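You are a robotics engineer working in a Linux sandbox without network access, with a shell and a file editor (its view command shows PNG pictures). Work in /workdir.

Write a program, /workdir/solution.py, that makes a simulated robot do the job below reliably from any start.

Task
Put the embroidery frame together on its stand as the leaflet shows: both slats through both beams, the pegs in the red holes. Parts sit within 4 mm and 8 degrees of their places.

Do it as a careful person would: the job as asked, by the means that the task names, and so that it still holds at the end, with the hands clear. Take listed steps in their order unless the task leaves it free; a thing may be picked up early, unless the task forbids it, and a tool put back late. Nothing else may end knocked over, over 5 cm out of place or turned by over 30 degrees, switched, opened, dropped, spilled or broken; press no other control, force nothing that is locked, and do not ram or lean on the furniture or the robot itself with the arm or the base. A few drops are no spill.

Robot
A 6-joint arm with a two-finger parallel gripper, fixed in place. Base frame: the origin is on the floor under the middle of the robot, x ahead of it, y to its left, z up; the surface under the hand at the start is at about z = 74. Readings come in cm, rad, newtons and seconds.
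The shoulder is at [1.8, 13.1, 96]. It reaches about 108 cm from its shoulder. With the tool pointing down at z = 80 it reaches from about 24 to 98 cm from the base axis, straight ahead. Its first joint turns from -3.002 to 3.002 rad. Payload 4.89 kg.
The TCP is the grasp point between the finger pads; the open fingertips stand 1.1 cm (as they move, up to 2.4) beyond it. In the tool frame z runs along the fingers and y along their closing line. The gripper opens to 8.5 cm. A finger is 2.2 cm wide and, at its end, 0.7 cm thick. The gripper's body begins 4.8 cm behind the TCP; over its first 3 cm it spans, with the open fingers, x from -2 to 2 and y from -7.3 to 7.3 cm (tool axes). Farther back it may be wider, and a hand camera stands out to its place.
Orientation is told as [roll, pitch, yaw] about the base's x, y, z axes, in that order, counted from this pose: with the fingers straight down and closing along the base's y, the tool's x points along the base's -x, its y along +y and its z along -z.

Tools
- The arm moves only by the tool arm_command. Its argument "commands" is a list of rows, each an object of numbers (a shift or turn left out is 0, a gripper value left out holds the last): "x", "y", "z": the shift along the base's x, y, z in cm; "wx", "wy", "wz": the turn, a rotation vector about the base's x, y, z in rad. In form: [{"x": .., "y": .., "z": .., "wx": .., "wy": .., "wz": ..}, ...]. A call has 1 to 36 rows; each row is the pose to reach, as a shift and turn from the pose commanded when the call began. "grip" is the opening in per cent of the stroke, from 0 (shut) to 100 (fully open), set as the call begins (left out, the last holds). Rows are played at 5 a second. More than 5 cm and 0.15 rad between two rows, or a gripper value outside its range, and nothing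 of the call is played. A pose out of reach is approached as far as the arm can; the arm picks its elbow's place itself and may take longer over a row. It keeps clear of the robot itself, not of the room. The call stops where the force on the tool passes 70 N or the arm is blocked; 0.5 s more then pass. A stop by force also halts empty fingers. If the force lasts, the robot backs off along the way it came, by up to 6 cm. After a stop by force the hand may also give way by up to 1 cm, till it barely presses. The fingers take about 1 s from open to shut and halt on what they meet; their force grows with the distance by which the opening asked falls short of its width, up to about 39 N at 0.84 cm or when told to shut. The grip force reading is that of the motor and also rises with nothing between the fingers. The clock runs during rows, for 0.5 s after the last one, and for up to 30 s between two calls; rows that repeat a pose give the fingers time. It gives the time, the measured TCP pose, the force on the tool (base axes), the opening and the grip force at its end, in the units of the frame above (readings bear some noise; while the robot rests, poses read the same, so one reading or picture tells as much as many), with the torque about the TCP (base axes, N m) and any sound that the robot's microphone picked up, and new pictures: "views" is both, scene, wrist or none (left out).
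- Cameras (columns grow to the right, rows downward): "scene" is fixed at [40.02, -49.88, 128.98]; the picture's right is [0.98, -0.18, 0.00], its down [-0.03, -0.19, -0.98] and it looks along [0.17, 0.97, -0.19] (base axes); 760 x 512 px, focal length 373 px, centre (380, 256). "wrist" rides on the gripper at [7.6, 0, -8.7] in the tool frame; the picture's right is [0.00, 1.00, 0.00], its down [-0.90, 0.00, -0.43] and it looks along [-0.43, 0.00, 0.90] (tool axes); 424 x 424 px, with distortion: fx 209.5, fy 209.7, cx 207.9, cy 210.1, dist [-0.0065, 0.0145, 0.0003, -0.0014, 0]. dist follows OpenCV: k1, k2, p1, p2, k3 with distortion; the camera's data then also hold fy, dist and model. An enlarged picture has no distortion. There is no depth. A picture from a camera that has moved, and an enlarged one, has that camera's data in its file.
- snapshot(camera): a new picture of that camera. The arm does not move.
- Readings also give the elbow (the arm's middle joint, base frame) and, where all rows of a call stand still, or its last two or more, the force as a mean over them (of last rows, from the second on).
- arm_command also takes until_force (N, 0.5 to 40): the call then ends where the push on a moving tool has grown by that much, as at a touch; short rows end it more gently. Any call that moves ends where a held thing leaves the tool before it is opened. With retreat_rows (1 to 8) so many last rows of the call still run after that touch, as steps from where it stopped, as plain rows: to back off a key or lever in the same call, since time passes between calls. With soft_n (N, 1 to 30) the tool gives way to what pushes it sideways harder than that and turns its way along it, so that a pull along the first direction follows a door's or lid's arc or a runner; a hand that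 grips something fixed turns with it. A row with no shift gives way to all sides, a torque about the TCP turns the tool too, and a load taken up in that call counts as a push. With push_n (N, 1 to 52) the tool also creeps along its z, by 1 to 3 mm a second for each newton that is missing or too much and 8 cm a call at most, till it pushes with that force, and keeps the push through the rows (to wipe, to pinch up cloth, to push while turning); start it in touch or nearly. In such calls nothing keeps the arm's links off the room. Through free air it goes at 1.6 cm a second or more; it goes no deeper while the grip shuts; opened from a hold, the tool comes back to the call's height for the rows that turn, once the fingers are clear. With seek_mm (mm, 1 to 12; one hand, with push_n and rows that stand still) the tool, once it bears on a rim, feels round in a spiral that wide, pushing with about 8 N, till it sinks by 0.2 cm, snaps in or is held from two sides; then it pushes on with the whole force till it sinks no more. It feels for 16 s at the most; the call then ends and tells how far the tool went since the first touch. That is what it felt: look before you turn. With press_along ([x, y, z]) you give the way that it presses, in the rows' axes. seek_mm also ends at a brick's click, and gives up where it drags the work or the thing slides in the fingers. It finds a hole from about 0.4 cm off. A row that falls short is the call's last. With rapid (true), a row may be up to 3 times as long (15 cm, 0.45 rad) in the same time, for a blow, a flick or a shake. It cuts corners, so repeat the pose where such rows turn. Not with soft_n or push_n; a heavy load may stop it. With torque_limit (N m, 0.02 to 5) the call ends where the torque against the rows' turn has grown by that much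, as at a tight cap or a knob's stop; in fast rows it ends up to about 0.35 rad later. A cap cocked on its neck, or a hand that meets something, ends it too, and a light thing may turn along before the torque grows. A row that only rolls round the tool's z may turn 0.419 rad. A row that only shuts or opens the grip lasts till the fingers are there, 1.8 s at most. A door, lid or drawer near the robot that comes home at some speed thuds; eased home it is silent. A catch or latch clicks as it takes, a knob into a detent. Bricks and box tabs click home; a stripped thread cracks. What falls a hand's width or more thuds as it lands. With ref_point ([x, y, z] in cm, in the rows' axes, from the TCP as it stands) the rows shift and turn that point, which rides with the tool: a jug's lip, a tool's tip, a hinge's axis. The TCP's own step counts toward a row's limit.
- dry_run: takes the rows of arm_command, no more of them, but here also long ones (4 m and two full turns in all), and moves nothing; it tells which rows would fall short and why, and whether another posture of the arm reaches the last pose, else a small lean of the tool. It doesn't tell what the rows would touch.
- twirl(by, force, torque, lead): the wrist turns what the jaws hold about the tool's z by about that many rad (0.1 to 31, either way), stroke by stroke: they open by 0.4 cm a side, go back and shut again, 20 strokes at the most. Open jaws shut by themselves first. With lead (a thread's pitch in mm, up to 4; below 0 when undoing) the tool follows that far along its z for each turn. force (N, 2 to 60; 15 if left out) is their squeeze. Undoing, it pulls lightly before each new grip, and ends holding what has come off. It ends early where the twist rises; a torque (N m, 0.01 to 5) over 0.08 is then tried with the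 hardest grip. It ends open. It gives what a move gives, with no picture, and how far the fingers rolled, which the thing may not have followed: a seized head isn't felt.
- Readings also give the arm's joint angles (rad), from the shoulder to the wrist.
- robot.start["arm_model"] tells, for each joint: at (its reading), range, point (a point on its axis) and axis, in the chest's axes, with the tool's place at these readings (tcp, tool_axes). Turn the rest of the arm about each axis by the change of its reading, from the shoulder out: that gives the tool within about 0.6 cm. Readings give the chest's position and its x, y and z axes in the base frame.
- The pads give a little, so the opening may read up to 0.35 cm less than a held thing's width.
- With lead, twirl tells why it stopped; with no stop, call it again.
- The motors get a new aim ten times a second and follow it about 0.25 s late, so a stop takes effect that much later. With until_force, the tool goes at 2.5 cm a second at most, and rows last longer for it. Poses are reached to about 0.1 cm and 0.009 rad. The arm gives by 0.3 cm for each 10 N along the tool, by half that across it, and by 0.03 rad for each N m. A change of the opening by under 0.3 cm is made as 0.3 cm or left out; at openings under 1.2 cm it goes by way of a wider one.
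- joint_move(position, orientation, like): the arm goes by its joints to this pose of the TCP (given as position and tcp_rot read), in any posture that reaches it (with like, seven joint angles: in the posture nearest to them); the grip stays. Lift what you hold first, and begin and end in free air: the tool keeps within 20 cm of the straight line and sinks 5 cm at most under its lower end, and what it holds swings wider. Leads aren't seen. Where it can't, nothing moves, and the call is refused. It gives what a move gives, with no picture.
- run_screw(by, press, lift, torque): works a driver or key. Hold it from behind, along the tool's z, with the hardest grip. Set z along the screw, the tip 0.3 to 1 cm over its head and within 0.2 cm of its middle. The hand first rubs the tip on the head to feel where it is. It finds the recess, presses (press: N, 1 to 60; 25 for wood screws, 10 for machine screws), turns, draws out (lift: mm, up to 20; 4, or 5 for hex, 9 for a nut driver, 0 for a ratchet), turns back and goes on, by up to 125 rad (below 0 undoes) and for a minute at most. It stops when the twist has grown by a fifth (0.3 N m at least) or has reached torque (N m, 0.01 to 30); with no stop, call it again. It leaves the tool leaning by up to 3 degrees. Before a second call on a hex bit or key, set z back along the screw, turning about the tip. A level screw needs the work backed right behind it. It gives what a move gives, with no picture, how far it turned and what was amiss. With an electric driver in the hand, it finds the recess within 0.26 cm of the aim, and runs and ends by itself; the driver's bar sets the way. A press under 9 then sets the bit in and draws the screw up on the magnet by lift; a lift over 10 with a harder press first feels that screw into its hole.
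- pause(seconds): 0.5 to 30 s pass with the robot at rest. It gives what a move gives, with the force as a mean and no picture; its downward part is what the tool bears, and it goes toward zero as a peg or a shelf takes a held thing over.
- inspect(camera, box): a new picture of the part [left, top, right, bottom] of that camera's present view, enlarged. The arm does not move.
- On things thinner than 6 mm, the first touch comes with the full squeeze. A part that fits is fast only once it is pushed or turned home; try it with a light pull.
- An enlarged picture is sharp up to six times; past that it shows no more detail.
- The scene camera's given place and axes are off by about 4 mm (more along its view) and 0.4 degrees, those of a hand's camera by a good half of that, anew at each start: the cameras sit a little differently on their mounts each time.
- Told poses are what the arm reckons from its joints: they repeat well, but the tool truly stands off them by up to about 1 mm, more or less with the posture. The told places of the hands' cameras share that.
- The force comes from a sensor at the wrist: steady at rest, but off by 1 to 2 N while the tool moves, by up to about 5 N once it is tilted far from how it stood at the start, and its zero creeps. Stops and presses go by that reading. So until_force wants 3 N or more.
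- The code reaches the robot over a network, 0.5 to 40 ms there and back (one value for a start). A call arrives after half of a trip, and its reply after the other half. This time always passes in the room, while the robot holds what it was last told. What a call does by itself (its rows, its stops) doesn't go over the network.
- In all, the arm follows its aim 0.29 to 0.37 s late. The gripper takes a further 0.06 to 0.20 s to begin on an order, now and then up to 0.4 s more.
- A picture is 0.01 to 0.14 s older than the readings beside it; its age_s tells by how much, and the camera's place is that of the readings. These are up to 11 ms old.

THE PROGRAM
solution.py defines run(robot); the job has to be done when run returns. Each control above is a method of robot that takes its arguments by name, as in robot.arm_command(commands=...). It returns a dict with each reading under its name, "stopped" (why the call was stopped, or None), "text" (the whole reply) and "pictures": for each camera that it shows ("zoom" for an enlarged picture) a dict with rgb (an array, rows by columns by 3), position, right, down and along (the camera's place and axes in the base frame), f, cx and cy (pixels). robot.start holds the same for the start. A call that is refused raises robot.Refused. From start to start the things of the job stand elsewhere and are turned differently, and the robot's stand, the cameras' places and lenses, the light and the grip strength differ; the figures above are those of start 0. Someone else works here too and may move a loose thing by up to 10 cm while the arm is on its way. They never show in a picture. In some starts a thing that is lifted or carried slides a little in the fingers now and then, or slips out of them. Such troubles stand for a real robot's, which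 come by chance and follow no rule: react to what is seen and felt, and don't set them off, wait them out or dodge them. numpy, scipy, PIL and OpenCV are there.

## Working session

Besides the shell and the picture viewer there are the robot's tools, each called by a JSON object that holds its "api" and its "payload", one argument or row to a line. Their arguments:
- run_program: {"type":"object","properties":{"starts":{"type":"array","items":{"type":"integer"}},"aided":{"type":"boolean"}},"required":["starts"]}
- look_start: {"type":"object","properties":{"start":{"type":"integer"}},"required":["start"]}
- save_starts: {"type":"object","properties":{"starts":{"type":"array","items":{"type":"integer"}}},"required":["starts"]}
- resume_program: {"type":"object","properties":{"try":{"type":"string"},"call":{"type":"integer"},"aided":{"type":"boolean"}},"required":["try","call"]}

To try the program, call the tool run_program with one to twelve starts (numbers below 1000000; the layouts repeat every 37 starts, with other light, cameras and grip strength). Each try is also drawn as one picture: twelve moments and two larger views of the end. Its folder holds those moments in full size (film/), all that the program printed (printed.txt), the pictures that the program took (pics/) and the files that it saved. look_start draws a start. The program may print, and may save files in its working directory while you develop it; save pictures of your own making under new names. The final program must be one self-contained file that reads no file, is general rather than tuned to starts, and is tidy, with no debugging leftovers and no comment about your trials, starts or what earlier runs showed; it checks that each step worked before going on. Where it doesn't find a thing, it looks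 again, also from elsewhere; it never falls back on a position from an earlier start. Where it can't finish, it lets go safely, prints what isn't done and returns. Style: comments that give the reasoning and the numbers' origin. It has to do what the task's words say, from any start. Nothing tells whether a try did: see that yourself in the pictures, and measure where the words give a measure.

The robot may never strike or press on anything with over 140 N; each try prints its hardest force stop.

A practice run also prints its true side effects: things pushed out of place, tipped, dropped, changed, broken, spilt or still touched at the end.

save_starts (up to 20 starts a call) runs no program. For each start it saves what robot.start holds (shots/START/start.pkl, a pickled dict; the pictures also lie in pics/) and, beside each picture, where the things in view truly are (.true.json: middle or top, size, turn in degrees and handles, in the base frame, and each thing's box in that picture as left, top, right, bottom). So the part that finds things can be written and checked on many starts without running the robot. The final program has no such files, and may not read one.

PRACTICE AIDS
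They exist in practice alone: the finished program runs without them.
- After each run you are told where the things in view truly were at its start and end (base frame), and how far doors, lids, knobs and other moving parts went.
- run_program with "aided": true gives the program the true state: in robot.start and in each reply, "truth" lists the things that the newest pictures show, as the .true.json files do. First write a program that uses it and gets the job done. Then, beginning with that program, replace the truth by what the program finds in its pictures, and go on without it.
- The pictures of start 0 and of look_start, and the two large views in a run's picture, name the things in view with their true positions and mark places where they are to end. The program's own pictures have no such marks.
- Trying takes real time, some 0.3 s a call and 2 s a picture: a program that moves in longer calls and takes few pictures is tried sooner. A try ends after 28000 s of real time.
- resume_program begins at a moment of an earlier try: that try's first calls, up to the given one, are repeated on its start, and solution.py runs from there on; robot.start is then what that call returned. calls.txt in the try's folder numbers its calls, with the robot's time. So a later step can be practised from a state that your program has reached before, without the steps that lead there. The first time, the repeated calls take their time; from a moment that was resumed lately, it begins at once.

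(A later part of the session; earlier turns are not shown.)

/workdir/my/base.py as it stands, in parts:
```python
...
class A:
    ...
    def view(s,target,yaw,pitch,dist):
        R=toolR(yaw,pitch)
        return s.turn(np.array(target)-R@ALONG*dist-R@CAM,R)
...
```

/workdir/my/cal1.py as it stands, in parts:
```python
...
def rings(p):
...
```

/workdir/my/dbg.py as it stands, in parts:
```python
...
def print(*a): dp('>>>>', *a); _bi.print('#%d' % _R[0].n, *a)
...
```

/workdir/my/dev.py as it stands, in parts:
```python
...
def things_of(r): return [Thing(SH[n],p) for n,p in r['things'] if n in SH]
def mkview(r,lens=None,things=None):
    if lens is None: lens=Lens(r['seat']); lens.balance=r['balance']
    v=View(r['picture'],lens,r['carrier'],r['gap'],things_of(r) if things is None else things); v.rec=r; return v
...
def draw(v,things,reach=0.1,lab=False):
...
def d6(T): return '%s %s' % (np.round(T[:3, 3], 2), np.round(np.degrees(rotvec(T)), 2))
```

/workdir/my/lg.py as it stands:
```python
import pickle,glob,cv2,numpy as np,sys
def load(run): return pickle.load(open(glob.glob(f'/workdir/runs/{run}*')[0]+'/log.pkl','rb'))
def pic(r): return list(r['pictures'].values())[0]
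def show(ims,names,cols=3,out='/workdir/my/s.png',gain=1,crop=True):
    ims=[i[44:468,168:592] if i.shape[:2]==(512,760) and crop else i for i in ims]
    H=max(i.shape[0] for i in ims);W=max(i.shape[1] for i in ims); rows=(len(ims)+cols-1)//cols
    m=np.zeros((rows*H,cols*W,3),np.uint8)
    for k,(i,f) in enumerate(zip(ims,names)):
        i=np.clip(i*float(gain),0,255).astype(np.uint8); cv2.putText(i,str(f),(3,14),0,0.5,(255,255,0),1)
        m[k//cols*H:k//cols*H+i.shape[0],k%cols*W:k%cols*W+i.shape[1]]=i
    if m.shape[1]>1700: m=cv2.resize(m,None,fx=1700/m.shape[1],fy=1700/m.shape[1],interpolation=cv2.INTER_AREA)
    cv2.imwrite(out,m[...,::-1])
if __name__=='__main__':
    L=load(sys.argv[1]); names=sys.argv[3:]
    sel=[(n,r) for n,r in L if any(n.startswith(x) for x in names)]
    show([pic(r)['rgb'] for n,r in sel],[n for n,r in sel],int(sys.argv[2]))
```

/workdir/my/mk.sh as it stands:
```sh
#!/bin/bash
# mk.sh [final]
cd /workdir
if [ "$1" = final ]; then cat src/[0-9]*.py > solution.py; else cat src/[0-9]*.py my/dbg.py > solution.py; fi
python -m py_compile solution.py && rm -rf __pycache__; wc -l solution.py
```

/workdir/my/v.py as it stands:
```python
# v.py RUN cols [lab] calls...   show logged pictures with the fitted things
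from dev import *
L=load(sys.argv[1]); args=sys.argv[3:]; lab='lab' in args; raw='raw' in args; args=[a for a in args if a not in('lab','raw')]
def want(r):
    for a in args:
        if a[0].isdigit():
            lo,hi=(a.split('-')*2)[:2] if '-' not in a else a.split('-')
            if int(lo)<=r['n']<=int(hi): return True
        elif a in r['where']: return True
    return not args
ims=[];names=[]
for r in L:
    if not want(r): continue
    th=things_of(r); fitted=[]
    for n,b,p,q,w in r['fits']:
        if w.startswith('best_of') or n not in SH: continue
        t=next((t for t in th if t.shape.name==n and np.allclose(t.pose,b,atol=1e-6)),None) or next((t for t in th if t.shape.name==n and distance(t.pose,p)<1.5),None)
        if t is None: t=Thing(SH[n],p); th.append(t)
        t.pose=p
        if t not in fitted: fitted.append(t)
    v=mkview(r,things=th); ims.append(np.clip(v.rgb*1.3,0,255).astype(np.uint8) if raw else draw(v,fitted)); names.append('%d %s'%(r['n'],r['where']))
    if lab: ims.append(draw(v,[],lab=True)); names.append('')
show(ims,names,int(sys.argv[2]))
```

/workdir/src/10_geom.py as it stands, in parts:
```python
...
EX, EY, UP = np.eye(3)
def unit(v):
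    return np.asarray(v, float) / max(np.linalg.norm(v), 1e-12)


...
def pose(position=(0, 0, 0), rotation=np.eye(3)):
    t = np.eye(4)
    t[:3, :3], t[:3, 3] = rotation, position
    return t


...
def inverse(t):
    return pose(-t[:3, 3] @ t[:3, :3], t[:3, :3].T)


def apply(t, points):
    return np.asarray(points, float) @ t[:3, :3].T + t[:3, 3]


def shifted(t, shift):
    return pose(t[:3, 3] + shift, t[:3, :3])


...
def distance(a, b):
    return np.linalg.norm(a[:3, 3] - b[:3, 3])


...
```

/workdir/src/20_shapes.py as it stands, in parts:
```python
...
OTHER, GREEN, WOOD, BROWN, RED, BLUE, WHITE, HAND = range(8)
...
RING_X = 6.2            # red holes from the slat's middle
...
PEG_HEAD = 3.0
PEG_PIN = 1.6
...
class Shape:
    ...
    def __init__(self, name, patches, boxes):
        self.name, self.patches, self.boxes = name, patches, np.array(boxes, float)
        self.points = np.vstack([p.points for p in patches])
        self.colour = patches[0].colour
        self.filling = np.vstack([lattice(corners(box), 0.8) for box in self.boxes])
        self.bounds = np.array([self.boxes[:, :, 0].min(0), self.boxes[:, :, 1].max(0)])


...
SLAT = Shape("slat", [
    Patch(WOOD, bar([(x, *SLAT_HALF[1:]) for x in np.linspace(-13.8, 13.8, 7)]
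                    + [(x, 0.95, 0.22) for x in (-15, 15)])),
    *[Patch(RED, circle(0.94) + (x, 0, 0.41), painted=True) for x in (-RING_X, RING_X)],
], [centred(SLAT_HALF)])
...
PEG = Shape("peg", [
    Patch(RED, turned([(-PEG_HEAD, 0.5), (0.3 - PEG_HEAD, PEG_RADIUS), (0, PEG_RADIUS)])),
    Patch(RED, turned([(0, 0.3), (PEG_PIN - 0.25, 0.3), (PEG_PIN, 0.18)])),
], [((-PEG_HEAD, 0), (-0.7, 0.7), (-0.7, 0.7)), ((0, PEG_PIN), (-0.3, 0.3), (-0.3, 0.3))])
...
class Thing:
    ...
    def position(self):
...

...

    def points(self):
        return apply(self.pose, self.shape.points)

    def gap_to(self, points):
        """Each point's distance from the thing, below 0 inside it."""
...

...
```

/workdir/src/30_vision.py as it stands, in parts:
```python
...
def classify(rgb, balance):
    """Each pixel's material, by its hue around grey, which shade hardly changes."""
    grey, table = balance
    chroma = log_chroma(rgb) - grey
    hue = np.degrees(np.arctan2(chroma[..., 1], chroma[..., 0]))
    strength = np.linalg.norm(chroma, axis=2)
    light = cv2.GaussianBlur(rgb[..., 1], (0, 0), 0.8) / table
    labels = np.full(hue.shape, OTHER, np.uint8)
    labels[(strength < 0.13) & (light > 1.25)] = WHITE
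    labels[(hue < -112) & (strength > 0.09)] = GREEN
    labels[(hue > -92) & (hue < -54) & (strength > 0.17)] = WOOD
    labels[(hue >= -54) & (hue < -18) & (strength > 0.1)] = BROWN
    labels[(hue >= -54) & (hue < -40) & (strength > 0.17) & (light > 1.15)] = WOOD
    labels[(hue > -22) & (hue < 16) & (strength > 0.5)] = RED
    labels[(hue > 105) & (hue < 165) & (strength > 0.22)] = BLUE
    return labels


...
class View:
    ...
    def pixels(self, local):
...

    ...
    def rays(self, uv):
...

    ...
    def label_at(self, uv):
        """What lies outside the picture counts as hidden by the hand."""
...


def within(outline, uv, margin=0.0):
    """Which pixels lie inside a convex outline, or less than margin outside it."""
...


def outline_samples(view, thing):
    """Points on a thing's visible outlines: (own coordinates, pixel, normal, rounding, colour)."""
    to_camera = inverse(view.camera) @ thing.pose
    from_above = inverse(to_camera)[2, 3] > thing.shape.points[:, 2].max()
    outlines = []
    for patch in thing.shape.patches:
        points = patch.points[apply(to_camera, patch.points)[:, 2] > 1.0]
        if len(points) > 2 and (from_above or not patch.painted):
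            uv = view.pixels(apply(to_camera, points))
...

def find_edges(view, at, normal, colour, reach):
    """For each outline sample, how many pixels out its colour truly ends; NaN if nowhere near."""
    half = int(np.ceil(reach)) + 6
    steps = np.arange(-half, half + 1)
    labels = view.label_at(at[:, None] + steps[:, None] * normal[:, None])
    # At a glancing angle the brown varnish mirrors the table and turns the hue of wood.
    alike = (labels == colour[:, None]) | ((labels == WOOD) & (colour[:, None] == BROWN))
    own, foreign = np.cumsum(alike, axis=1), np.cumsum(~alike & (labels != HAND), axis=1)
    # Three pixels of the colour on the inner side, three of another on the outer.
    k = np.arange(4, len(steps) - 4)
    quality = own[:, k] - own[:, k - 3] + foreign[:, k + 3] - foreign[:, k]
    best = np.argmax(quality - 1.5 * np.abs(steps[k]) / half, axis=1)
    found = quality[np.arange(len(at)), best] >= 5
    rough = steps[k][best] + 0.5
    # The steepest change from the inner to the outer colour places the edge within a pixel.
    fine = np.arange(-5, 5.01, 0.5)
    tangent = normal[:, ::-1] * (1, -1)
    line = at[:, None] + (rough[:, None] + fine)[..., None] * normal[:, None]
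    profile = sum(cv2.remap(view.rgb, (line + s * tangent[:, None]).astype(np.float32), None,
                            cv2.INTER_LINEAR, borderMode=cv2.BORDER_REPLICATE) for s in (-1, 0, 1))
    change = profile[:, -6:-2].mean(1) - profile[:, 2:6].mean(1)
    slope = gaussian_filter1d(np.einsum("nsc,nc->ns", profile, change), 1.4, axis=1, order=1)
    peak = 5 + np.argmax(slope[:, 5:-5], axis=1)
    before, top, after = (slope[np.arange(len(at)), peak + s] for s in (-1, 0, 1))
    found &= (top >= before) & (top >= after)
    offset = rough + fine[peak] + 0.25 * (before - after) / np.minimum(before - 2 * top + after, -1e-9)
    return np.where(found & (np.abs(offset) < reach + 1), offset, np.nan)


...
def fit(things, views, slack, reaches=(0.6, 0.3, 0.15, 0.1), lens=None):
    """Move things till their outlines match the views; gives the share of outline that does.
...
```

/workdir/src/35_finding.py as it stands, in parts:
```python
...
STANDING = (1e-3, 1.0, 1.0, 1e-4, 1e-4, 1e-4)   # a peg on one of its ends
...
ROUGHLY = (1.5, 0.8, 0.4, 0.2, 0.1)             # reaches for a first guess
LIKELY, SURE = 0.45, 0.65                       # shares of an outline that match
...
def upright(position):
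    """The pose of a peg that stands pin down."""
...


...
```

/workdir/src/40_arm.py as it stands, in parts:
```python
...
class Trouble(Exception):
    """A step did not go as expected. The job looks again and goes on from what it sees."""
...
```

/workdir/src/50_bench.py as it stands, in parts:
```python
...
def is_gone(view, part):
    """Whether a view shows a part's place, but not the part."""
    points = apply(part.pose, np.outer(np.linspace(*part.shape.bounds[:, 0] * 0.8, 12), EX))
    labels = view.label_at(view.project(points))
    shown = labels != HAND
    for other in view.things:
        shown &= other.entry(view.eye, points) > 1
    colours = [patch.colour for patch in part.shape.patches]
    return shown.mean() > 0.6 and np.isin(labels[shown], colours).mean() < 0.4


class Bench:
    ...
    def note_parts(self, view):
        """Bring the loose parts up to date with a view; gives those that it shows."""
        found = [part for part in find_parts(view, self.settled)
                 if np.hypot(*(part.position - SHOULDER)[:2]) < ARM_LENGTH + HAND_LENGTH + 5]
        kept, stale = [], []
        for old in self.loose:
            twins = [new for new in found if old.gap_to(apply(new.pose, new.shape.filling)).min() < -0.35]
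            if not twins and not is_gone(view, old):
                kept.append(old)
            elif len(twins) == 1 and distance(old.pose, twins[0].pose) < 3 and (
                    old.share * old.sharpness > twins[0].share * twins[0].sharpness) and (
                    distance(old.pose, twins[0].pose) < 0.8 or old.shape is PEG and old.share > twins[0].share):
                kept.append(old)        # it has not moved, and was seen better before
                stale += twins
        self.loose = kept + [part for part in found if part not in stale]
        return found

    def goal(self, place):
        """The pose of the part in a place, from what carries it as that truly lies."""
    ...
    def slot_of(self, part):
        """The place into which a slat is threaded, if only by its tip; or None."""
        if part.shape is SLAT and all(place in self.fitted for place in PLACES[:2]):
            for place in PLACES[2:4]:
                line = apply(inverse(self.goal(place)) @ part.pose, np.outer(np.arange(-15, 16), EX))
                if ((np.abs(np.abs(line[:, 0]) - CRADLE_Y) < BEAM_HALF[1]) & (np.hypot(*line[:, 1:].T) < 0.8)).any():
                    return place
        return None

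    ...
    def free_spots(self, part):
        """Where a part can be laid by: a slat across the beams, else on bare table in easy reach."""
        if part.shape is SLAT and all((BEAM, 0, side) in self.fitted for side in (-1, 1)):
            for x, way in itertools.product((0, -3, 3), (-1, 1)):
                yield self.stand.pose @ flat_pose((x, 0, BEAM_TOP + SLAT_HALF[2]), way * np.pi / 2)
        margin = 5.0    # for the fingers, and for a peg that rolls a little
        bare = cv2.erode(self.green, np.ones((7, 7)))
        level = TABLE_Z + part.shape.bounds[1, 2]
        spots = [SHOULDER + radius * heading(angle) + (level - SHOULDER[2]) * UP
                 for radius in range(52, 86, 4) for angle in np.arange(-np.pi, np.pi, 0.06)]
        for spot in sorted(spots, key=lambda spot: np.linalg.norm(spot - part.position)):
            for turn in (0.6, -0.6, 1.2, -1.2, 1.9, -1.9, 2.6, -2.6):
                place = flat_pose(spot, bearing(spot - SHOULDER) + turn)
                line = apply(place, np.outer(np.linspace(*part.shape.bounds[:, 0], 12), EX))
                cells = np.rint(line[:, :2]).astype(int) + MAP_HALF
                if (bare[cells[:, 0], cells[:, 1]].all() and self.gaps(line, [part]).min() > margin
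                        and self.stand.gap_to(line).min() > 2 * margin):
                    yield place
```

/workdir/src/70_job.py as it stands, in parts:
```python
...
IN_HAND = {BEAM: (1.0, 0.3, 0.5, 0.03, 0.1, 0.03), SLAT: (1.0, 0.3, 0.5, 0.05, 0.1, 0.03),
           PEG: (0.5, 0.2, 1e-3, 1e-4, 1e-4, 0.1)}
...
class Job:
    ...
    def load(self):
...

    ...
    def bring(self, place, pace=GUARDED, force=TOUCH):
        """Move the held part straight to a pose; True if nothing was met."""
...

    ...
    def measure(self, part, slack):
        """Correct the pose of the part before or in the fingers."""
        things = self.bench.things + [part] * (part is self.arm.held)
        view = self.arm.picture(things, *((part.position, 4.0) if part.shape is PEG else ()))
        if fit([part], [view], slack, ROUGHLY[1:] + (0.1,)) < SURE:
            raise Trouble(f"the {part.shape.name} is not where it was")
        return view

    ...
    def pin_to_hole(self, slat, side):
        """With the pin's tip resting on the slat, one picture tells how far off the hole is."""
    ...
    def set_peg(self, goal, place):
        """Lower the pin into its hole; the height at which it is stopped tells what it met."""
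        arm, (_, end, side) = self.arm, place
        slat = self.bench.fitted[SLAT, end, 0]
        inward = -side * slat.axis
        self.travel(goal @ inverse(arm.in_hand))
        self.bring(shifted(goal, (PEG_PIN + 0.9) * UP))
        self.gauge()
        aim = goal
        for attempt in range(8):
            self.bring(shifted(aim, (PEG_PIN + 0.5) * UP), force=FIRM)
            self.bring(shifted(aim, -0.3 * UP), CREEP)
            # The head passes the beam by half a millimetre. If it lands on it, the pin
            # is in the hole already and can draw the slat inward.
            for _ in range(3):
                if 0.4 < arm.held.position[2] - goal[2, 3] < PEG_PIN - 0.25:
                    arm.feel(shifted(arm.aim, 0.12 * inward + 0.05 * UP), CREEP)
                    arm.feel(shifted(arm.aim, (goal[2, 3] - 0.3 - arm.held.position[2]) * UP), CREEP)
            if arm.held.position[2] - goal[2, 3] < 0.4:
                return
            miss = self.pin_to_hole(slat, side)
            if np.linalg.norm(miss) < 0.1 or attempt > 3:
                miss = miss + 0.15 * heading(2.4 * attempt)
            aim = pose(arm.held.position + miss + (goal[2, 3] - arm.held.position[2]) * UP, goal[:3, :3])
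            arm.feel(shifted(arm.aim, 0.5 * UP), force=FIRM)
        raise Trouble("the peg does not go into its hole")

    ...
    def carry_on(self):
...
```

```bash
cd /workdir && python - <<'E'
s=open('src/30_vision.py').read()
s=s.replace('''    labels[(hue > 105)''','''    labels[(hue > -34) & (hue < 0) & (strength > 0.7)] = RED    # lit by the wood beside it
    labels[(hue > 105)''')
a=s.index('def outline_samples'); b=s.index('def find_edges')
s=s[:a]+'''def outlines(view, thing):
    """Each patch of a thing that may show, with its outline's corners in own axes and in pixels."""
    to_camera = inverse(view.camera) @ thing.pose
    from_above = inverse(to_camera)[2, 3] > thing.shape.bounds[1, 2]
    for patch in thing.shape.patches:
        points = patch.points[apply(to_camera, patch.points)[:, 2] > 1.0]
        if len(points) > 2 and (from_above or not patch.painted):
            uv = view.pixels(apply(to_camera, points))
            order = cv2.convexHull(uv.astype(np.float32), returnPoints=False)[:, 0]
            if len(order) > 2:
                yield patch, points[order], uv[order]


def outline_samples(view, thing):
    """Points on a thing's visible outlines: (own coordinates, pixel, normal, rounding, colour)."""
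    to_camera = inverse(view.camera) @ thing.pose
    others = [other for other in view.things if other is not thing]
    patches = list(outlines(view, thing))
    # No edge shows against the same colour: other patches of the thing, or a slat's rings.
    alike = patches + [outline for other in others if thing.shape is PEG and other.shape is SLAT
                       for outline in outlines(view, other)]
    samples = []
    for patch, points, uv in patches:
        sides = np.roll(uv, -1, axis=0) - uv
        lengths = np.linalg.norm(sides, axis=1) + 1e-9
        ends = np.cumsum(lengths)
        along = np.arange(0.5, ends[-1], np.clip(ends[-1] / 60, 2.0, 6.0))
        side = np.searchsorted(ends, along)
        share = (1 - (ends[side] - along) / lengths[side])[:, None]
        # Even steps in the picture are even steps of 1 / depth.
        nearness = 1 / apply(to_camera, points)[:, 2:]
        a, b = (1 - share) * nearness[side], share * np.roll(nearness, -1, axis=0)[side]
        own = (a * points[side] + b * np.roll(points, -1, axis=0)[side]) / (a + b)
        normal = (sides[:, ::-1] * (1, -1) / lengths[:, None])[side]
        rounding = patch.rounding * view.f * (a + b)[:, 0]
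        at = uv[side] + share * sides[side] + normal * rounding[:, None]
        keep = np.all([view.label_at(at + k * normal) != HAND for k in (-4, 4)], axis=0)
        for other, _, other_uv in alike:
            if other is not patch and other.colour == patch.colour:
                keep &= ~within(other_uv, at + 2 * normal, other.rounding * view.f * nearness.mean())
        beside = view.eye + view.rays(at + 3 * normal) / (a + b)
        for other in others:
            entry = other.entry(view.eye, beside)
            keep &= (entry > 0.99) & ~(np.isfinite(entry) & (other.shape.colour == patch.colour))
        # Seen at a glancing angle, the flat end of a peg's head mirrors what is behind it.
        if thing.shape is PEG and 0 < -unit(inverse(to_camera)[:3, 3] + PEG_HEAD * EX)[0] < 0.5:
            keep &= own[:, 0] > 0.1 - PEG_HEAD
        samples.append((own[keep], at[keep], normal[keep], rounding[keep], np.full(keep.sum(), patch.colour)))
    return [np.concatenate(column) for column in zip(*samples)]


'''+s[b:]
open('src/30_vision.py','w').write(s)

s=open('src/20_shapes.py').read()
s=s.replace('''    def points(self):
        return apply(self.pose, self.shape.points)
''','''    def spine(self):
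        """Points along its middle line."""
        return apply(self.pose, np.outer(np.linspace(*self.shape.bounds[:, 0], 32)[1:-1], EX))
''')
s=s.replace("        self.points = np.vstack([p.points for p in patches])\n","")
open('src/20_shapes.py','w').write(s)

s=open('src/50_bench.py').read()
s=s.replace("    points = apply(part.pose, np.outer(np.linspace(*part.shape.bounds[:, 0] * 0.8, 12), EX))\n","    points = part.spine()\n")
s=s.replace("old.gap_to(apply(new.pose, new.shape.filling)).min() < -0.35","np.mean(old.gap_to(new.spine()) < 0.4) > 0.3")
s=s.replace("line = apply(place, np.outer(np.linspace(*part.shape.bounds[:, 0], 12), EX))","line = Thing(part.shape, place).spine()")
s=s.replace("line = apply(inverse(self.goal(place)) @ part.pose, np.outer(np.arange(-15, 16), EX))","line = apply(inverse(self.goal(place)), part.spine())")
open('src/50_bench.py','w').write(s)

s=open('src/70_job.py').read()
s=s.replace("        if fit([part], [view], slack, ROUGHLY[1:] + (0.1,)) < SURE:","        if fit([part], [view], slack, ROUGHLY[1:] + (0.1,)) < LIKELY:")
s=s.replace('''            miss = self.pin_to_hole(slat, side)
''','''            miss = self.pin_to_hole(slat, side)
            if arm.held.position[2] - goal[2, 3] > PEG_PIN + 0.6 or np.linalg.norm(miss) > 1.5:
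                break
''')
s=s.replace('''        self.bring(shifted(goal, (PEG_PIN + 0.9) * UP))
''','''        if not self.bring(shifted(goal, (PEG_PIN + 0.9) * UP)):
            raise Trouble("something stands over the red hole")
''')
open('src/70_job.py','w').write(s)
E
cd my; cat > t7.py <<'E'
from dev import *
L={r['n']:r for r in load('013')}
ims=[]
for n in (129,131,133,112):
    r=L[n]; th=things_of(L[129]); v=mkview(r,things=th)
    sl=[t for t in th if t.shape is SLAT][:2]; ps=[]
    v.things=[t for t in th if t.shape is not PEG]
    for s_ in sl:
        for side in (-1,1):
            g=s_.pose@upright((side*RING_X,0,0.4)); p=Thing(PEG,g); q=fit([p],[v],STANDING); print(n,round(q,2),round(distance(g,p.pose),2),end=' | '); ps.append(p)
    print(); ims.append(draw(v,ps))
for n in (116,118,123,161):
    r=L[n]; th=things_of(r); v=mkview(r,things=th); p=min([t for t in th if t.shape is PEG],key=lambda t:distance(t.pose,r['carrier'])); b=p.pose
    print(n,fit([p],[v],IN_HAND[PEG],ROUGHLY[1:]+(0.1,)),d6(inverse(b)@p.pose)); ims.append(draw(v,[p]))
show(ims,'abcdefgh',4)
E
python t7.py
```

```text
129 0.48 0.12 | 129 0.55 0.69 | 129 0.45 0.6 | 129 0.44 0.6 | 
131 0.45 0.13 | 131 0.48 0.56 | 131 0.43 0.66 | 131 0.41 0.64 | 
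133 0.49 0.14 | 133 0.52 0.73 | 133 0.45 0.55 | 133 0.51 0.71 | 
112 0.48 0.58 | 112 0.59 0.69 | 112 0.49 0.62 | 112 0.4 0.59 | 
116 1.0 [-0.08  0.02 -0.  ] [-0.    0.   -0.38]
118 0.967741935483871 [ 0.01  0.   -0.  ] [-0.   -0.   -0.43]
123 1.0 [-0.   -0.01 -0.  ] [0.   0.   0.59]
161 0.9052631578947368 [-0.11 -0.01 -0.  ] [0.   0.   0.43]
```

```bash
cd /workdir/my; cat >> t7.py <<'E'
ims2=[]
for im,(x,y) in zip(ims[:3],((125,128),(262,112),(105,262))): ims2.append(cv2.resize(im[y-30:y+30,x-30:x+30],(420,420),interpolation=cv2.INTER_NEAREST))
for n,(x,y) in zip((129,131,133),((125,128),(262,112),(105,262))): 
    v=mkview(L[n]); ims2.append(cv2.resize(np.clip(v.rgb*1.3,0,255).astype(np.uint8)[y-30:y+30,x-30:x+30],(420,420),interpolation=cv2.INTER_NEAREST))
show(ims2,'abcdefgh',3)
E
python t7.py >/dev/null
```

```text
(no output)
```

View /workdir/my/s.png

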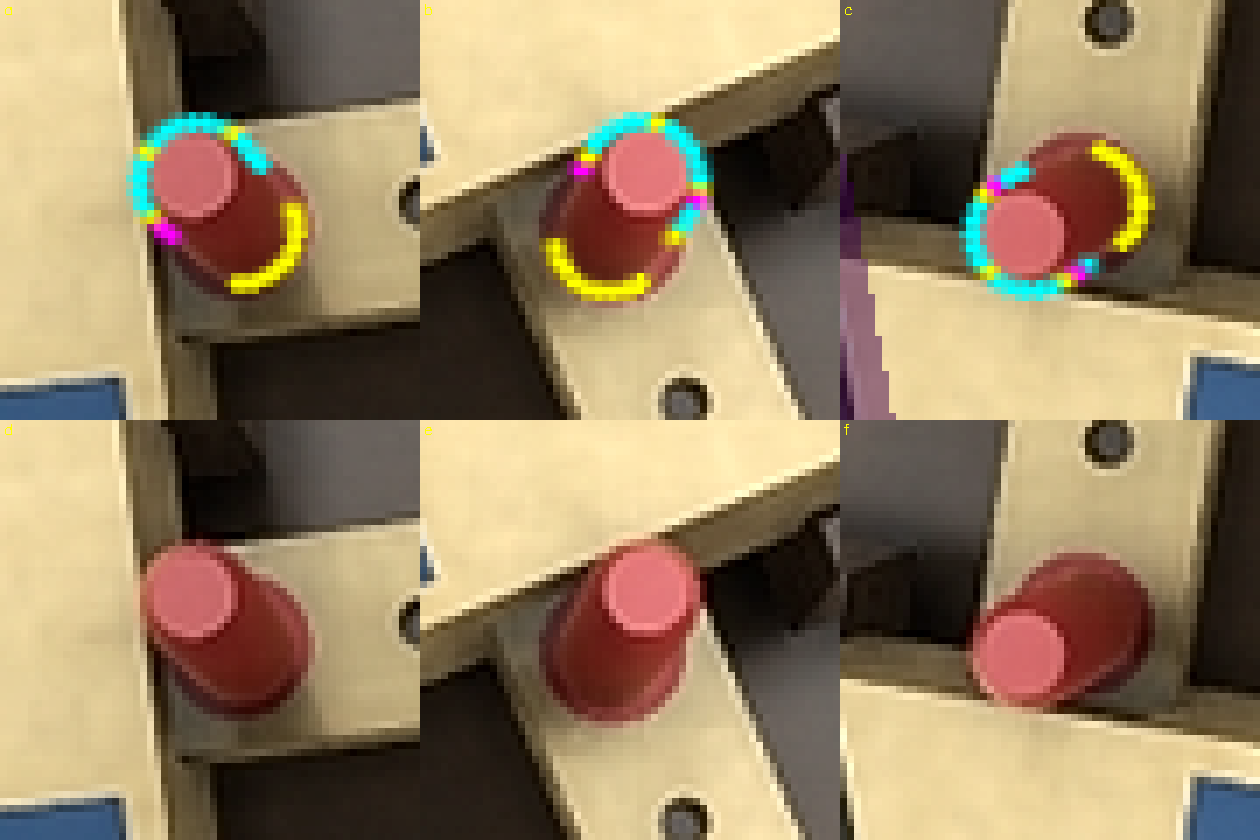

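```bash
cd /workdir && python - <<'E'
s=open('src/30_vision.py').read()
s=s.replace('''                keep &= ~within(other_uv, at + 2 * normal, other.rounding * view.f * nearness.mean())
''','''                margin = 3 if other.painted else other.rounding * view.f * nearness.mean()
                keep &= ~within(other_uv, at + 2 * normal, margin)
''')
open('src/30_vision.py','w').write(s)
E
cd my; python t7.py | head -4; ./mk.sh
```

```text
129 0.77 0.1 | 129 0.0 0.0 | 129 0.07 0.17 | 129 0.0 0.0 | 
131 0.85 0.1 | 131 0.33 0.48 | 131 0.0 0.0 | 131 0.0 0.0 | 
133 0.85 0.12 | 133 0.0 0.0 | 133 0.07 0.33 | 133 0.0 0.0 | 
112 0.25 0.47 | 112 0.0 0.0 | 112 0.0 0.0 | 112 0.0 0.0 | 
1622 solution.py
```

{"api": "run_program", "payload": {
  "starts": [43,27,0,8]
}}

```text
start 43: the program ran to its end; ended at 508 s after 213 calls; force stops 0; side effects: none; picture: runs/014_start43/film.png
truly, at the start (base frame, cm): frame stand middle [51.2, 35.0, 76.6], turned -45.0 degrees; frame beam middle [40.0, 52.8, 75.6], turned -45.0 degrees; frame beam middle [40.0, 66.2, 75.6], turned -44.0 degrees; frame slat middle [69.6, 9.7, 76.3], turned -56.0 degrees; frame slat middle [76.3, 14.1, 76.3], turned -56.0 degrees; frame peg middle [57.9, 58.2, 74.7], turned 170.0 degrees; frame peg middle [23.9, 76.4, 74.7], turned 51.0 degrees; frame peg middle [14.3, 56.0, 74.7], turned 53.0 degrees; frame peg middle [43.6, 49.3, 74.7], turned -78.0 degrees; slat rest middle [72.9, 11.9, 74.9], turned -56.0 degrees
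truly, at the end (base frame, cm): frame stand middle [51.2, 35.0, 76.6], turned -45.0 degrees; frame beam middle [45.2, 40.9, 79.6], turned -45.0 degrees; frame beam middle [57.2, 29.0, 79.6], turned 135.0 degrees; frame slat middle [45.5, 29.3, 79.5], turned 135.0 degrees; frame slat middle [56.9, 40.6, 79.5], turned -45.0 degrees; frame peg middle [52.5, 44.9, 80.6], turned -119.0 degrees; frame peg middle [49.9, 24.9, 80.6], turned 44.0 degrees; frame peg middle [61.3, 36.3, 80.6], turned -123.0 degrees; frame peg middle [41.1, 33.7, 80.6], turned -149.0 degrees; frame leaflet middle [80.5, 57.4, 87.3], turned -42.0 degrees; slat rest middle [72.9, 11.9, 74.9], turned -56.0 degrees
#118 Looking again, for the peg slipped out of the fingers.
#213 The frame is put together.

start 27: the program ran to its end; ended at 336 s after 153 calls; force stops 0; side effects: none; picture: runs/014_start27/film.png
truly, at the start (base frame, cm): frame stand middle [64.7, 55.0, 76.6], turned -46.0 degrees; frame beam middle [46.5, 63.1, 75.6], turned -60.0 degrees; frame beam middle [38.0, 72.2, 75.6], turned -43.0 degrees; frame slat middle [89.3, 37.4, 76.3], turned -62.0 degrees; frame slat middle [96.3, 41.2, 76.3], turned -62.0 degrees; frame peg middle [49.6, 87.4, 74.7], turned -82.0 degrees; frame peg middle [26.8, 89.2, 74.7], turned 47.0 degrees; frame peg middle [19.3, 79.1, 74.7], turned 13.0 degrees; frame peg middle [28.8, 79.3, 74.7], turned -179.0 degrees
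truly, at the end (base frame, cm): frame stand middle [64.7, 55.0, 76.6], turned -46.0 degrees; frame beam middle [70.7, 49.0, 79.6], turned -46.0 degrees; frame beam middle [58.7, 61.1, 79.6], turned 134.0 degrees; frame slat middle [73.9, 35.1, 78.5], turned 137.0 degrees; frame slat middle [97.0, 41.7, 76.3], turned -67.0 degrees; frame peg middle [49.6, 87.4, 74.7], turned -82.0 degrees; frame peg middle [26.8, 89.2, 74.7], turned 47.0 degrees; frame peg middle [19.3, 79.1, 74.7], turned 13.0 degrees; frame leaflet middle [92.8, 76.5, 87.3], turned -41.0 degrees; slat rest middle [92.8, 39.3, 74.9], turned -62.0 degrees
#85 Looking again, for the slat slipped out of the fingers.
#101 Looking again, for a beam does not sit in its place.
#141 Looking again, for the slat slipped out of the fingers.
#153 Looking again, for the stand is not where it was.
#153 Not done; still to be fitted: slat, slat, peg, peg, peg, peg.

start 0: the program ran to its end; ended at 572 s after 234 calls; force stops 0; side effects: none; picture: runs/014_start0/film.png
truly, at the start (base frame, cm): frame stand middle [61.1, 47.5, 76.6], turned -47.0 degrees; frame beam middle [47.1, 59.8, 75.6], turned -45.0 degrees; frame beam middle [22.3, 63.5, 75.6], turned -125.0 degrees; frame slat middle [78.5, 24.4, 76.3], turned -62.0 degrees; frame slat middle [85.6, 28.1, 76.3], turned -62.0 degrees; frame peg middle [41.6, 67.7, 74.7], turned -159.0 degrees; frame peg middle [34.2, 53.2, 74.7], turned -46.0 degrees; frame peg middle [58.9, 79.4, 74.7], turned 117.0 degrees; frame peg middle [51.1, 58.6, 74.7], turned 133.0 degrees; slat rest middle [82.1, 26.3, 74.9], turned -62.0 degrees
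truly, at the end (base frame, cm): frame stand middle [61.1, 47.5, 76.6], turned -47.0 degrees; frame beam middle [55.3, 53.6, 79.6], turned -47.0 degrees; frame beam middle [66.8, 41.3, 79.6], turned 133.0 degrees; frame slat middle [55.2, 42.0, 79.5], turned 133.0 degrees; frame slat middle [67.0, 52.9, 79.5], turned -47.0 degrees; frame peg middle [59.3, 37.5, 80.6], turned 17.0 degrees; frame peg middle [71.1, 48.3, 80.6], turned 32.0 degrees; frame peg middle [51.0, 46.5, 80.6], turned -109.0 degrees; frame peg middle [62.8, 57.4, 80.6], turned -163.0 degrees; frame leaflet middle [90.6, 67.1, 87.3], turned -54.0 degrees; slat rest middle [82.1, 26.3, 74.9], turned -62.0 degrees; peg block middle [35.1, 73.3, 75.0], turned -45.0 degrees
#234 The frame is put together.

start 8: the program ran to its end; ended at 596 s after 241 calls; force stops 0; side effects: none; picture: runs/014_start8/film.png
truly, at the start (base frame, cm): frame stand middle [48.4, 41.2, 76.6], turned -44.0 degrees; frame beam middle [31.2, 55.1, 75.6], turned 138.0 degrees; frame beam middle [30.5, 62.3, 75.6], turned -45.0 degrees; frame slat middle [60.1, 11.5, 76.3], turned -45.0 degrees; frame slat middle [65.8, 17.1, 76.3], turned -45.0 degrees; frame peg middle [27.4, 65.9, 74.7], turned -19.0 degrees; frame peg middle [26.5, 79.6, 74.7], turned 161.0 degrees; frame peg middle [9.1, 60.6, 74.7], turned -99.0 degrees; frame peg middle [21.6, 60.1, 74.7], turned -16.0 degrees; peg block middle [24.4, 69.7, 75.0], turned -45.0 degrees
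truly, at the end (base frame, cm): frame stand middle [48.4, 41.2, 76.6], turned -44.0 degrees; frame beam middle [54.6, 35.4, 79.6], turned -44.0 degrees; frame beam middle [42.3, 47.1, 79.6], turned -44.0 degrees; frame slat middle [54.1, 47.0, 79.5], turned 136.0 degrees; frame slat middle [42.8, 35.5, 79.5], turned 136.0 degrees; frame peg middle [49.5, 51.2, 80.6], turned -91.0 degrees; frame peg middle [58.5, 42.7, 80.6], turned 67.0 degrees; frame peg middle [47.3, 31.2, 80.6], turned 46.0 degrees; frame peg middle [38.4, 39.7, 80.6], turned -155.0 degrees; frame leaflet middle [79.6, 59.5, 87.3], turned -28.0 degrees; slat rest middle [62.9, 14.3, 74.9], turned -45.0 degrees
#139 Looking again, for the peg slipped out of the fingers.
#241 The frame is put together.
```

```bash
cd /workdir && cat > my/d.sh <<'E'
#!/bin/bash
# d.sh RUN from to : condensed debug log
f=$(ls -d /workdir/runs/$1*|head -1)/dbg.txt
awk -v a=$2 -v b=$3 '/^ #[0-9]+ /{n=substr($1,2)+0} n>=a&&n<=b' $f | grep -v "${4:-found\|picture\|find_fix\|survey}" | sed 's/<carry_on.*<run//; s/<carry_on//; s/<fill//; s/ gap / g/; s/mean force.*//; s/  */ /g; s/\[ /[/g; s/-0\.\([] ]\)/0\1/g; s/ 0\.\([] ]\)/ 0\1/g; s/stopped in //' | cut -c1-${5:-190}
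E
chmod +x my/d.sh; my/d.sh 014_start27 62 160 | grep -v 'travel<look\|rise<travel<look'; echo; my/d.sh 014_start43 114 119;  my/d.sh 014_start8 135 140
```

```text
 fit look_closely slat q0.96 [89.29 37.47 76.3 ] y-61.54 t[0 0] moved [0. 0 0] [0. 0 0]
== take slat at [89.29 37.47 76.3 ] y118.46 t[0. 0] cost 4.4 along -12.4 fingers [0.17 -0.29 -0.94] g4.2 goal [58.9 49.41 79.55] y-45.01 t[0. 0]
 #64 t145 travel<take r17 [94.88, 26.15, 87.15] g8.51 F[0.2, 0.4, 0.9] 
 fit measure slat q0.98 [89.26 37.43 76.3 ] y118.40 t[0. 0] moved [-0.02 0.05 0 ] [0 0 -0.05]
 #66 t150 take r20 [94.83, 26.11, 77.89] g4.22 F[-0.1, 0.2, 1.2] 
 fit measure slat q0.95 [89.22 37.41 76.3 ] y118.49 t[0. 0] moved [-0.01 0.04 0 ] [0 0 0.09]
 #68 t152 take r2 [94.83, 26.11, 77.9] g2.71 F[-0.3, 0.1, 1.3] 
 in hand off [-0.01 0.05 0.07] [-0.15 -0.34 0.14]
 #69 t157 rise<travel<thread_slat r21 [94.8, 26.12, 87.54] g2.71 F[-0.1, 0.0, -0.1] 
 #70 t165 travel<thread_slat r36 [35.93, 74.24, 93.51] g2.71 F[0.3, -0.2, 0.0] 
 #71 t166 travel<thread_slat r5 [32.08, 76.91, 87.54] g2.71 F[-0.1, -0.4, 0.1] 
 #72 t170 bring<thread_slat r14 [32.1, 76.93, 81.14] g2.71 F[0.2, 0.4, 0.2] 
 fit measure slat q0.98 [40.52 67.53 79.03] y-45.96 t[-1.76 -5.89] moved [0 -0.2 -0.51] [-6.05 1.79 -0.69]
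 #74 t172 bring<thread_slat r5 [31.93, 76.83, 81.36] g2.71 F[-0.5, 0.5, -0.1] 
 #75 t173 bring<thread_slat r2 [32.02, 76.9, 81.33] g2.71 F[-0.3, 0.2, 0.2] 
 #76 t175 bring<thread_slat r15 [32.97, 75.96, 81.36] g2.71 F[-0.4, 0.0, 0.2] row 9: TOUCH
 #77 t177 thread_slat r4 [32.29, 76.71, 81.32] g2.71 F[-0.2, -0.1, -0.2] 
 fit measure slat q0.91 [40.99 67.53 79.86] y-45.08 t[1.46 -1.4 ] moved [-0.02 0.02 0.34] [-1.3 -1.63 0.14]
 #79 t178 bring<thread_slat r2 [31.87, 76.8, 81.13] g2.71 F[-0.4, -0.2, 0.0] 
 #80 t179 bring<thread_slat r2 [32.02, 76.82, 81.22] g2.71 F[-0.4, 0.0, -0.3] 
 #81 t182 bring<thread_slat r15 [34.27, 74.54, 81.26] g2.71 F[-1.1, 0.3, 0.8] 
 #82 t189 bring<thread_slat r29 [43.82, 64.83, 81.36] g2.67 F[-1.0, 0.9, 0.8] 
 #83 t190 bring<thread_slat r2 [44.05, 64.9, 81.35] g2.67 F[-0.9, 0.2, 1.3] 
 #84 t194 bring<thread_slat r15 [46.27, 62.64, 81.36] g2.64 F[-1.4, 1.2, 1.3] 
 #85 t197 bring<thread_slat r13 [49.62, 59.1, 81.4] g0.79 F[-0.1, 0.5, 0.4] row 13: TOUCH
>>>> Looking again, for the slat slipped out of the fingers.
 #86 t199 let_go r2 [49.6, 59.13, 81.4] g4.22 F[-0.3, 0.2, 0.6] 
 #87 t202 rise<let_go r12 [49.62, 59.13, 86.57] g4.22 F[-0.6, 0.5, 0.2] 
 fit check_frame stand q0.70 [64.5 55.03 74. ] y44.39 t[0. 0] moved [-0.1 0.08 0 ] [0. 0 -0.03]
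 fit check_frame beam q0.78 [70.67 49.08 79.55] y44.48 t[0. 0] moved [0.24 -0.11 0 ] [0. 0 0.09]
 fit check_frame beam q0.38 [58.62 61.07 79.55] y44.37 t[0. 0] moved [0.03 -0.02 0 ] [0 0 -0.02]
 fit check_frame beam q0.41 [58.74 61.12 79.55] y44.34 t[0. 0] moved [0.14 -0.06 0 ] [0 0 -0.05]
 fit check_frame beam q0.37 [58.73 61.1 79.55] y44.40 t[0. 0] moved [0.12 -0.07 0 ] [0 0 0.01]
>>>> Looking again, for a beam does not sit in its place.
 fit check_frame stand q0.54 [64.58 54.92 74. ] y44.43 t[0 0] moved [-0.24 0 0 ] [0 0 0.12]
 fit check_frame beam q0.92 [70.69 49.05 79.55] y44.52 t[0 0] moved [0.26 -0.03 0 ] [0. 0 0.09]
 fit look_closely beam q0.94 [58.73 61.06 80.09] y44.39 t[-0.42 25.89] moved [0 -0.01 -0.02] [0.23 -0.04 -0.03]
== take beam at [58.73 61.06 80.09] y44.39 t[-0.42 25.89] cost 0.0 along 0.0 fingers [0. 0 -1.] g4.6 goal [58.66 60.96 79.55] y-135.57 t[0. 0]
 #114 t258 travel<take r33 [59.46, 60.46, 87.63] g8.51 F[1.5, 0.3, 0.2] 
 fit measure beam q0.99 [58.64 61.06 80.02] y44.36 t[0. 24.4] moved [-0.06 0.03 -0.09] [-1.49 -0.39 0.16]
 #116 t262 take r13 [59.3, 60.45, 81.98] g4.65 F[1.5, 0.4, 0.4] 
 fit measure beam q0.99 [58.64 61.04 80.12] y44.36 t[0.11 25.04] moved [-0.02 0.04 0.09] [0.63 -0.1 0.04]
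 #118 t264 take r2 [59.32, 60.43, 82.0] g3.00 F[1.5, -0.3, 0.2] 
 in hand off [-0.06 0.05 0.04] [0.51 -0.21 0.07]
 #119 t267 rise<travel<lay_beam r15 [59.28, 60.51, 88.53] g3.00 F[1.8, 0.3, -2.2] 
 #120 t275 travel<lay_beam r35 [58.55, 61.0, 88.17] g3.00 F[0.1, 0.0, -0.6] 
 #121 t277 bring<lay_beam r7 [58.59, 61.0, 85.16] g3.00 F[-0.2, 0.7, -0.5] 
 fit measure beam q0.90 [58.68 61.05 82.82] y-135.44 t[-0.28 -0.13] moved [-0.03 0 -0.25] [0.04 0.26 -0.03]
 #123 t279 bring<lay_beam r3 [58.65, 61.08, 84.2] g3.00 F[-0.2, 0.4, -0.3] 
 #124 t281 bring<lay_beam r10 [58.66, 61.11, 83.19] g3.00 F[0.1, 0.8, -0.7] 
 #125 t283 lay_beam r9 [58.46, 60.84, 83.23] g3.00 F[1.1, 1.3, -0.3] row 6: TOUCH
 #126 t286 lay_beam r8 [58.59, 60.99, 82.52] g3.00 F[0.7, 0.9, -0.5] 
 #127 t287 bring<lay_beam r9 [58.63, 61.04, 82.17] g3.00 F[0.1, 0.2, 2.6] row 7: TOUCH
 #128 t289 release r2 [58.62, 61.04, 82.17] g4.03 F[0.0, 0.5, 0.7] 
 fit check_frame stand q0.54 [64.58 54.92 74. ] y44.41 t[0. 0] moved [0 0 0] [0 0 -0.01]
 fit check_frame beam q0.91 [70.66 49.03 79.55] y44.48 t[0. 0] moved [0.23 -0.01 0 ] [0. 0 0.07]
 fit check_frame beam q1.00 [58.61 61.07 79.55] y44.36 t[0. 0] moved [0.05 0.12 0 ] [0 0 -0.06]
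 fit look_closely slat q0.99 [96.31 41.25 76.3 ] y-61.53 t[0 0] moved [0. 0 0] [0. 0 0]
== take slat at [96.31 41.25 76.3 ] y-61.53 t[0 0] cost 5.2 along -12.4 fingers [0. 0.34 -0.94] g4.2 goal [64.58 54.92 81.5 ] y-45.59 t[0. 0]
 #136 t303 travel<take<fetch r17 [89.85, 51.86, 87.14] g8.48 F[-0.7, 0.7, 1.7] 
 fit measure slat q1.00 [96.37 41.35 76.3 ] y-61.43 t[0. 0] moved [-0.06 0.1 0 ] [0. 0 0.1]
 #138 t308 take<fetch r20 [89.92, 51.93, 77.7] g4.22 F[-0.9, 0.4, 1.4] 
 fit measure slat q0.98 [96.36 41.35 76.3 ] y-61.48 t[0 0] moved [-0.01 -0.01 0 ] [0. 0 -0.05]
 #140 t310 take<fetch r2 [89.92, 51.94, 77.72] g2.67 F[-1.1, 0.0, 1.8] 
 in hand off [-0.03 0.07 -0.03] [0.18 0.11 -0.08]
 #141 t312 rise<travel<lay_by r21 [89.93, 51.93, 82.38] g0.00 F[-0.7, 0.4, 1.2] row 10: the held thing left the tool; the commanded pose is now the measured one
>>>> Looking again, for the slat slipped out of the fingers.
 #142 t314 let_go r2 [89.93, 51.93, 82.4] g4.22 F[-0.7, 0.2, 1.1] 
 #143 t317 rise<let_go r11 [89.93, 51.97, 87.2] g4.22 F[-0.8, 0.7, 1.2] 
 fit check_frame stand q0.44 [64.65 54.91 74. ] y44.40 t[0. 0] moved [-0.16 -0.13 0 ] [0 0 -0.02]
>>>> Looking again, for the stand is not where it was.
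>>>> Not done; still to be fitted: slat, slat, peg, peg, peg, peg.

 fit measure peg q1.00 [13.82 56.47 74.7 ] y142.70 t[0 0] moved [-0.02 -0.03 0 ] [0. 0 -0.14]
 #115 t261 take r20 [16.15, 54.62, 76.57] g3.00 F[-1.8, -2.1, -2.6] 
 fit measure peg q0.95 [13.8 56.42 74.7 ] y142.06 t[0 0] moved [-0.01 0.05 0 ] [0. 0 -0.64]
 #117 t263 take r2 [16.15, 54.62, 76.57] g1.40 F[-1.8, -2.2, -2.6] 
 in hand off [-0.07 -0.02 0 ] [0. -0.1 -0.75]
 #118 t266 rise<travel<set_peg r23 [16.16, 54.58, 84.83] g0.00 F[-1.0, -2.8, -2.6] row 18: the held thing left the tool; the commanded pose is now the measured one
>>>> Looking again, for the peg slipped out of the fingers.
 #119 t268 let_go r2 [16.16, 54.58, 84.83] g3.00 F[-1.4, -2.5, -3.2] 
 #135 t316 take r20 [26.63, 63.61, 76.56] g2.45 F[2.3, 0.8, -0.3] 
 fit measure peg q0.97 [27.56 66.56 74.7 ] y71.06 t[0 0] moved [0.03 -0.01 0 ] [0 0 -0.39]
 #137 t317 take r2 [26.63, 63.61, 76.57] g1.39 F[2.3, 0.6, 0.2] 
 in hand off [0.06 0.04 0.02] [-0.18 -0.38 -0.47]
 #138 t322 rise<travel<set_peg r23 [26.53, 63.64, 87.06] g1.39 F[2.2, 0.4, -0.9] 
 #139 t330 travel<set_peg r36 [36.7, 47.75, 89.16] g0.00 F[1.3, 0.1, -1.0] heard: thud row 35: the held thing left the tool; the commanded pose is now the measured one
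>>>> Looking again, for the peg slipped out of the fingers.
```

View /workdir/runs/014_start27/film.png

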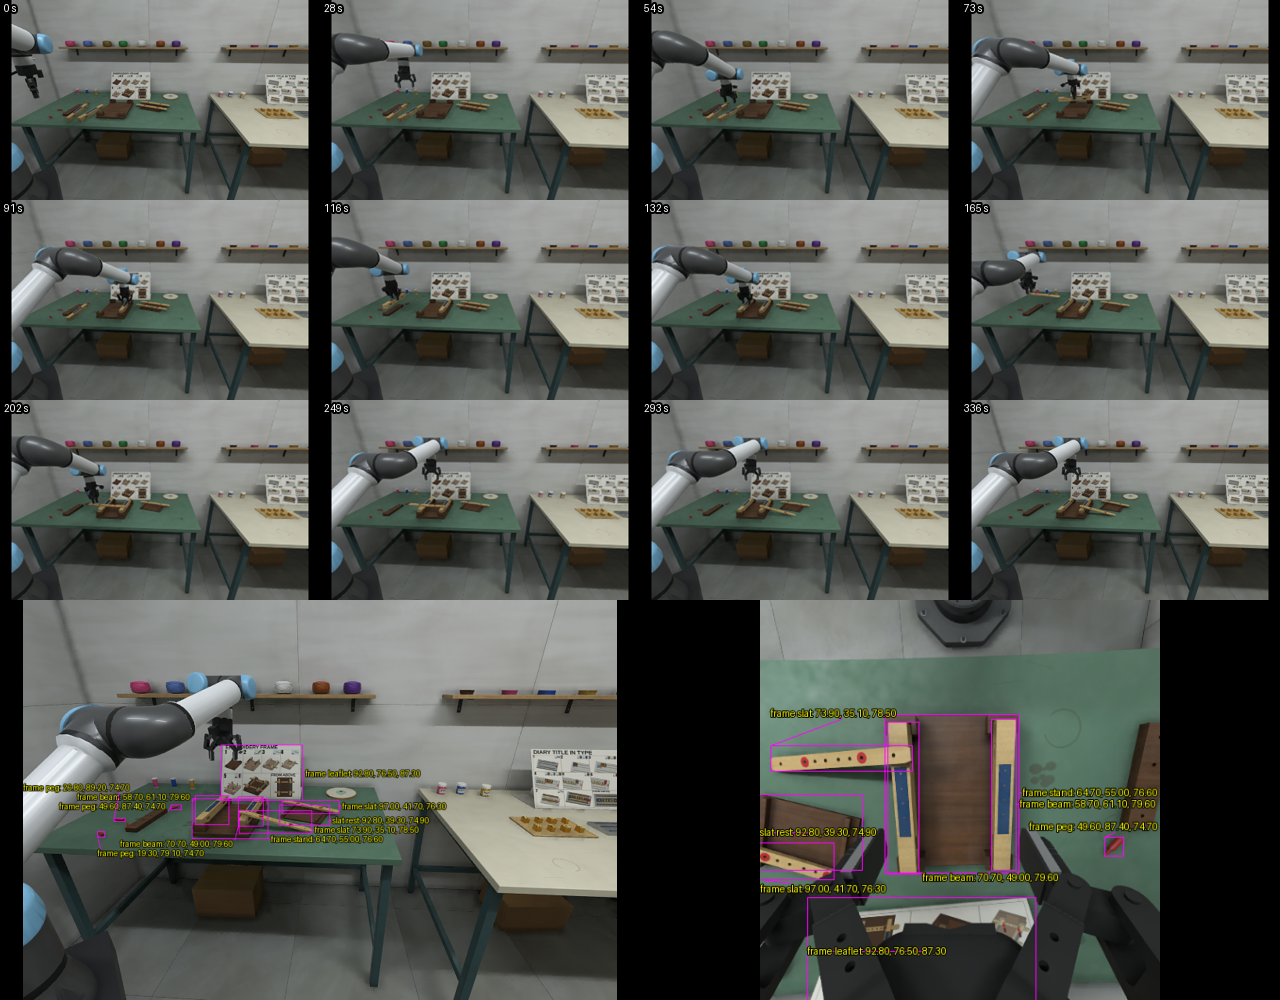

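```bash
cd /workdir/my; python v.py 014_start27 4 67 73 78 97 99 113 115 122 132 139 153
```

```text
(no output)
```

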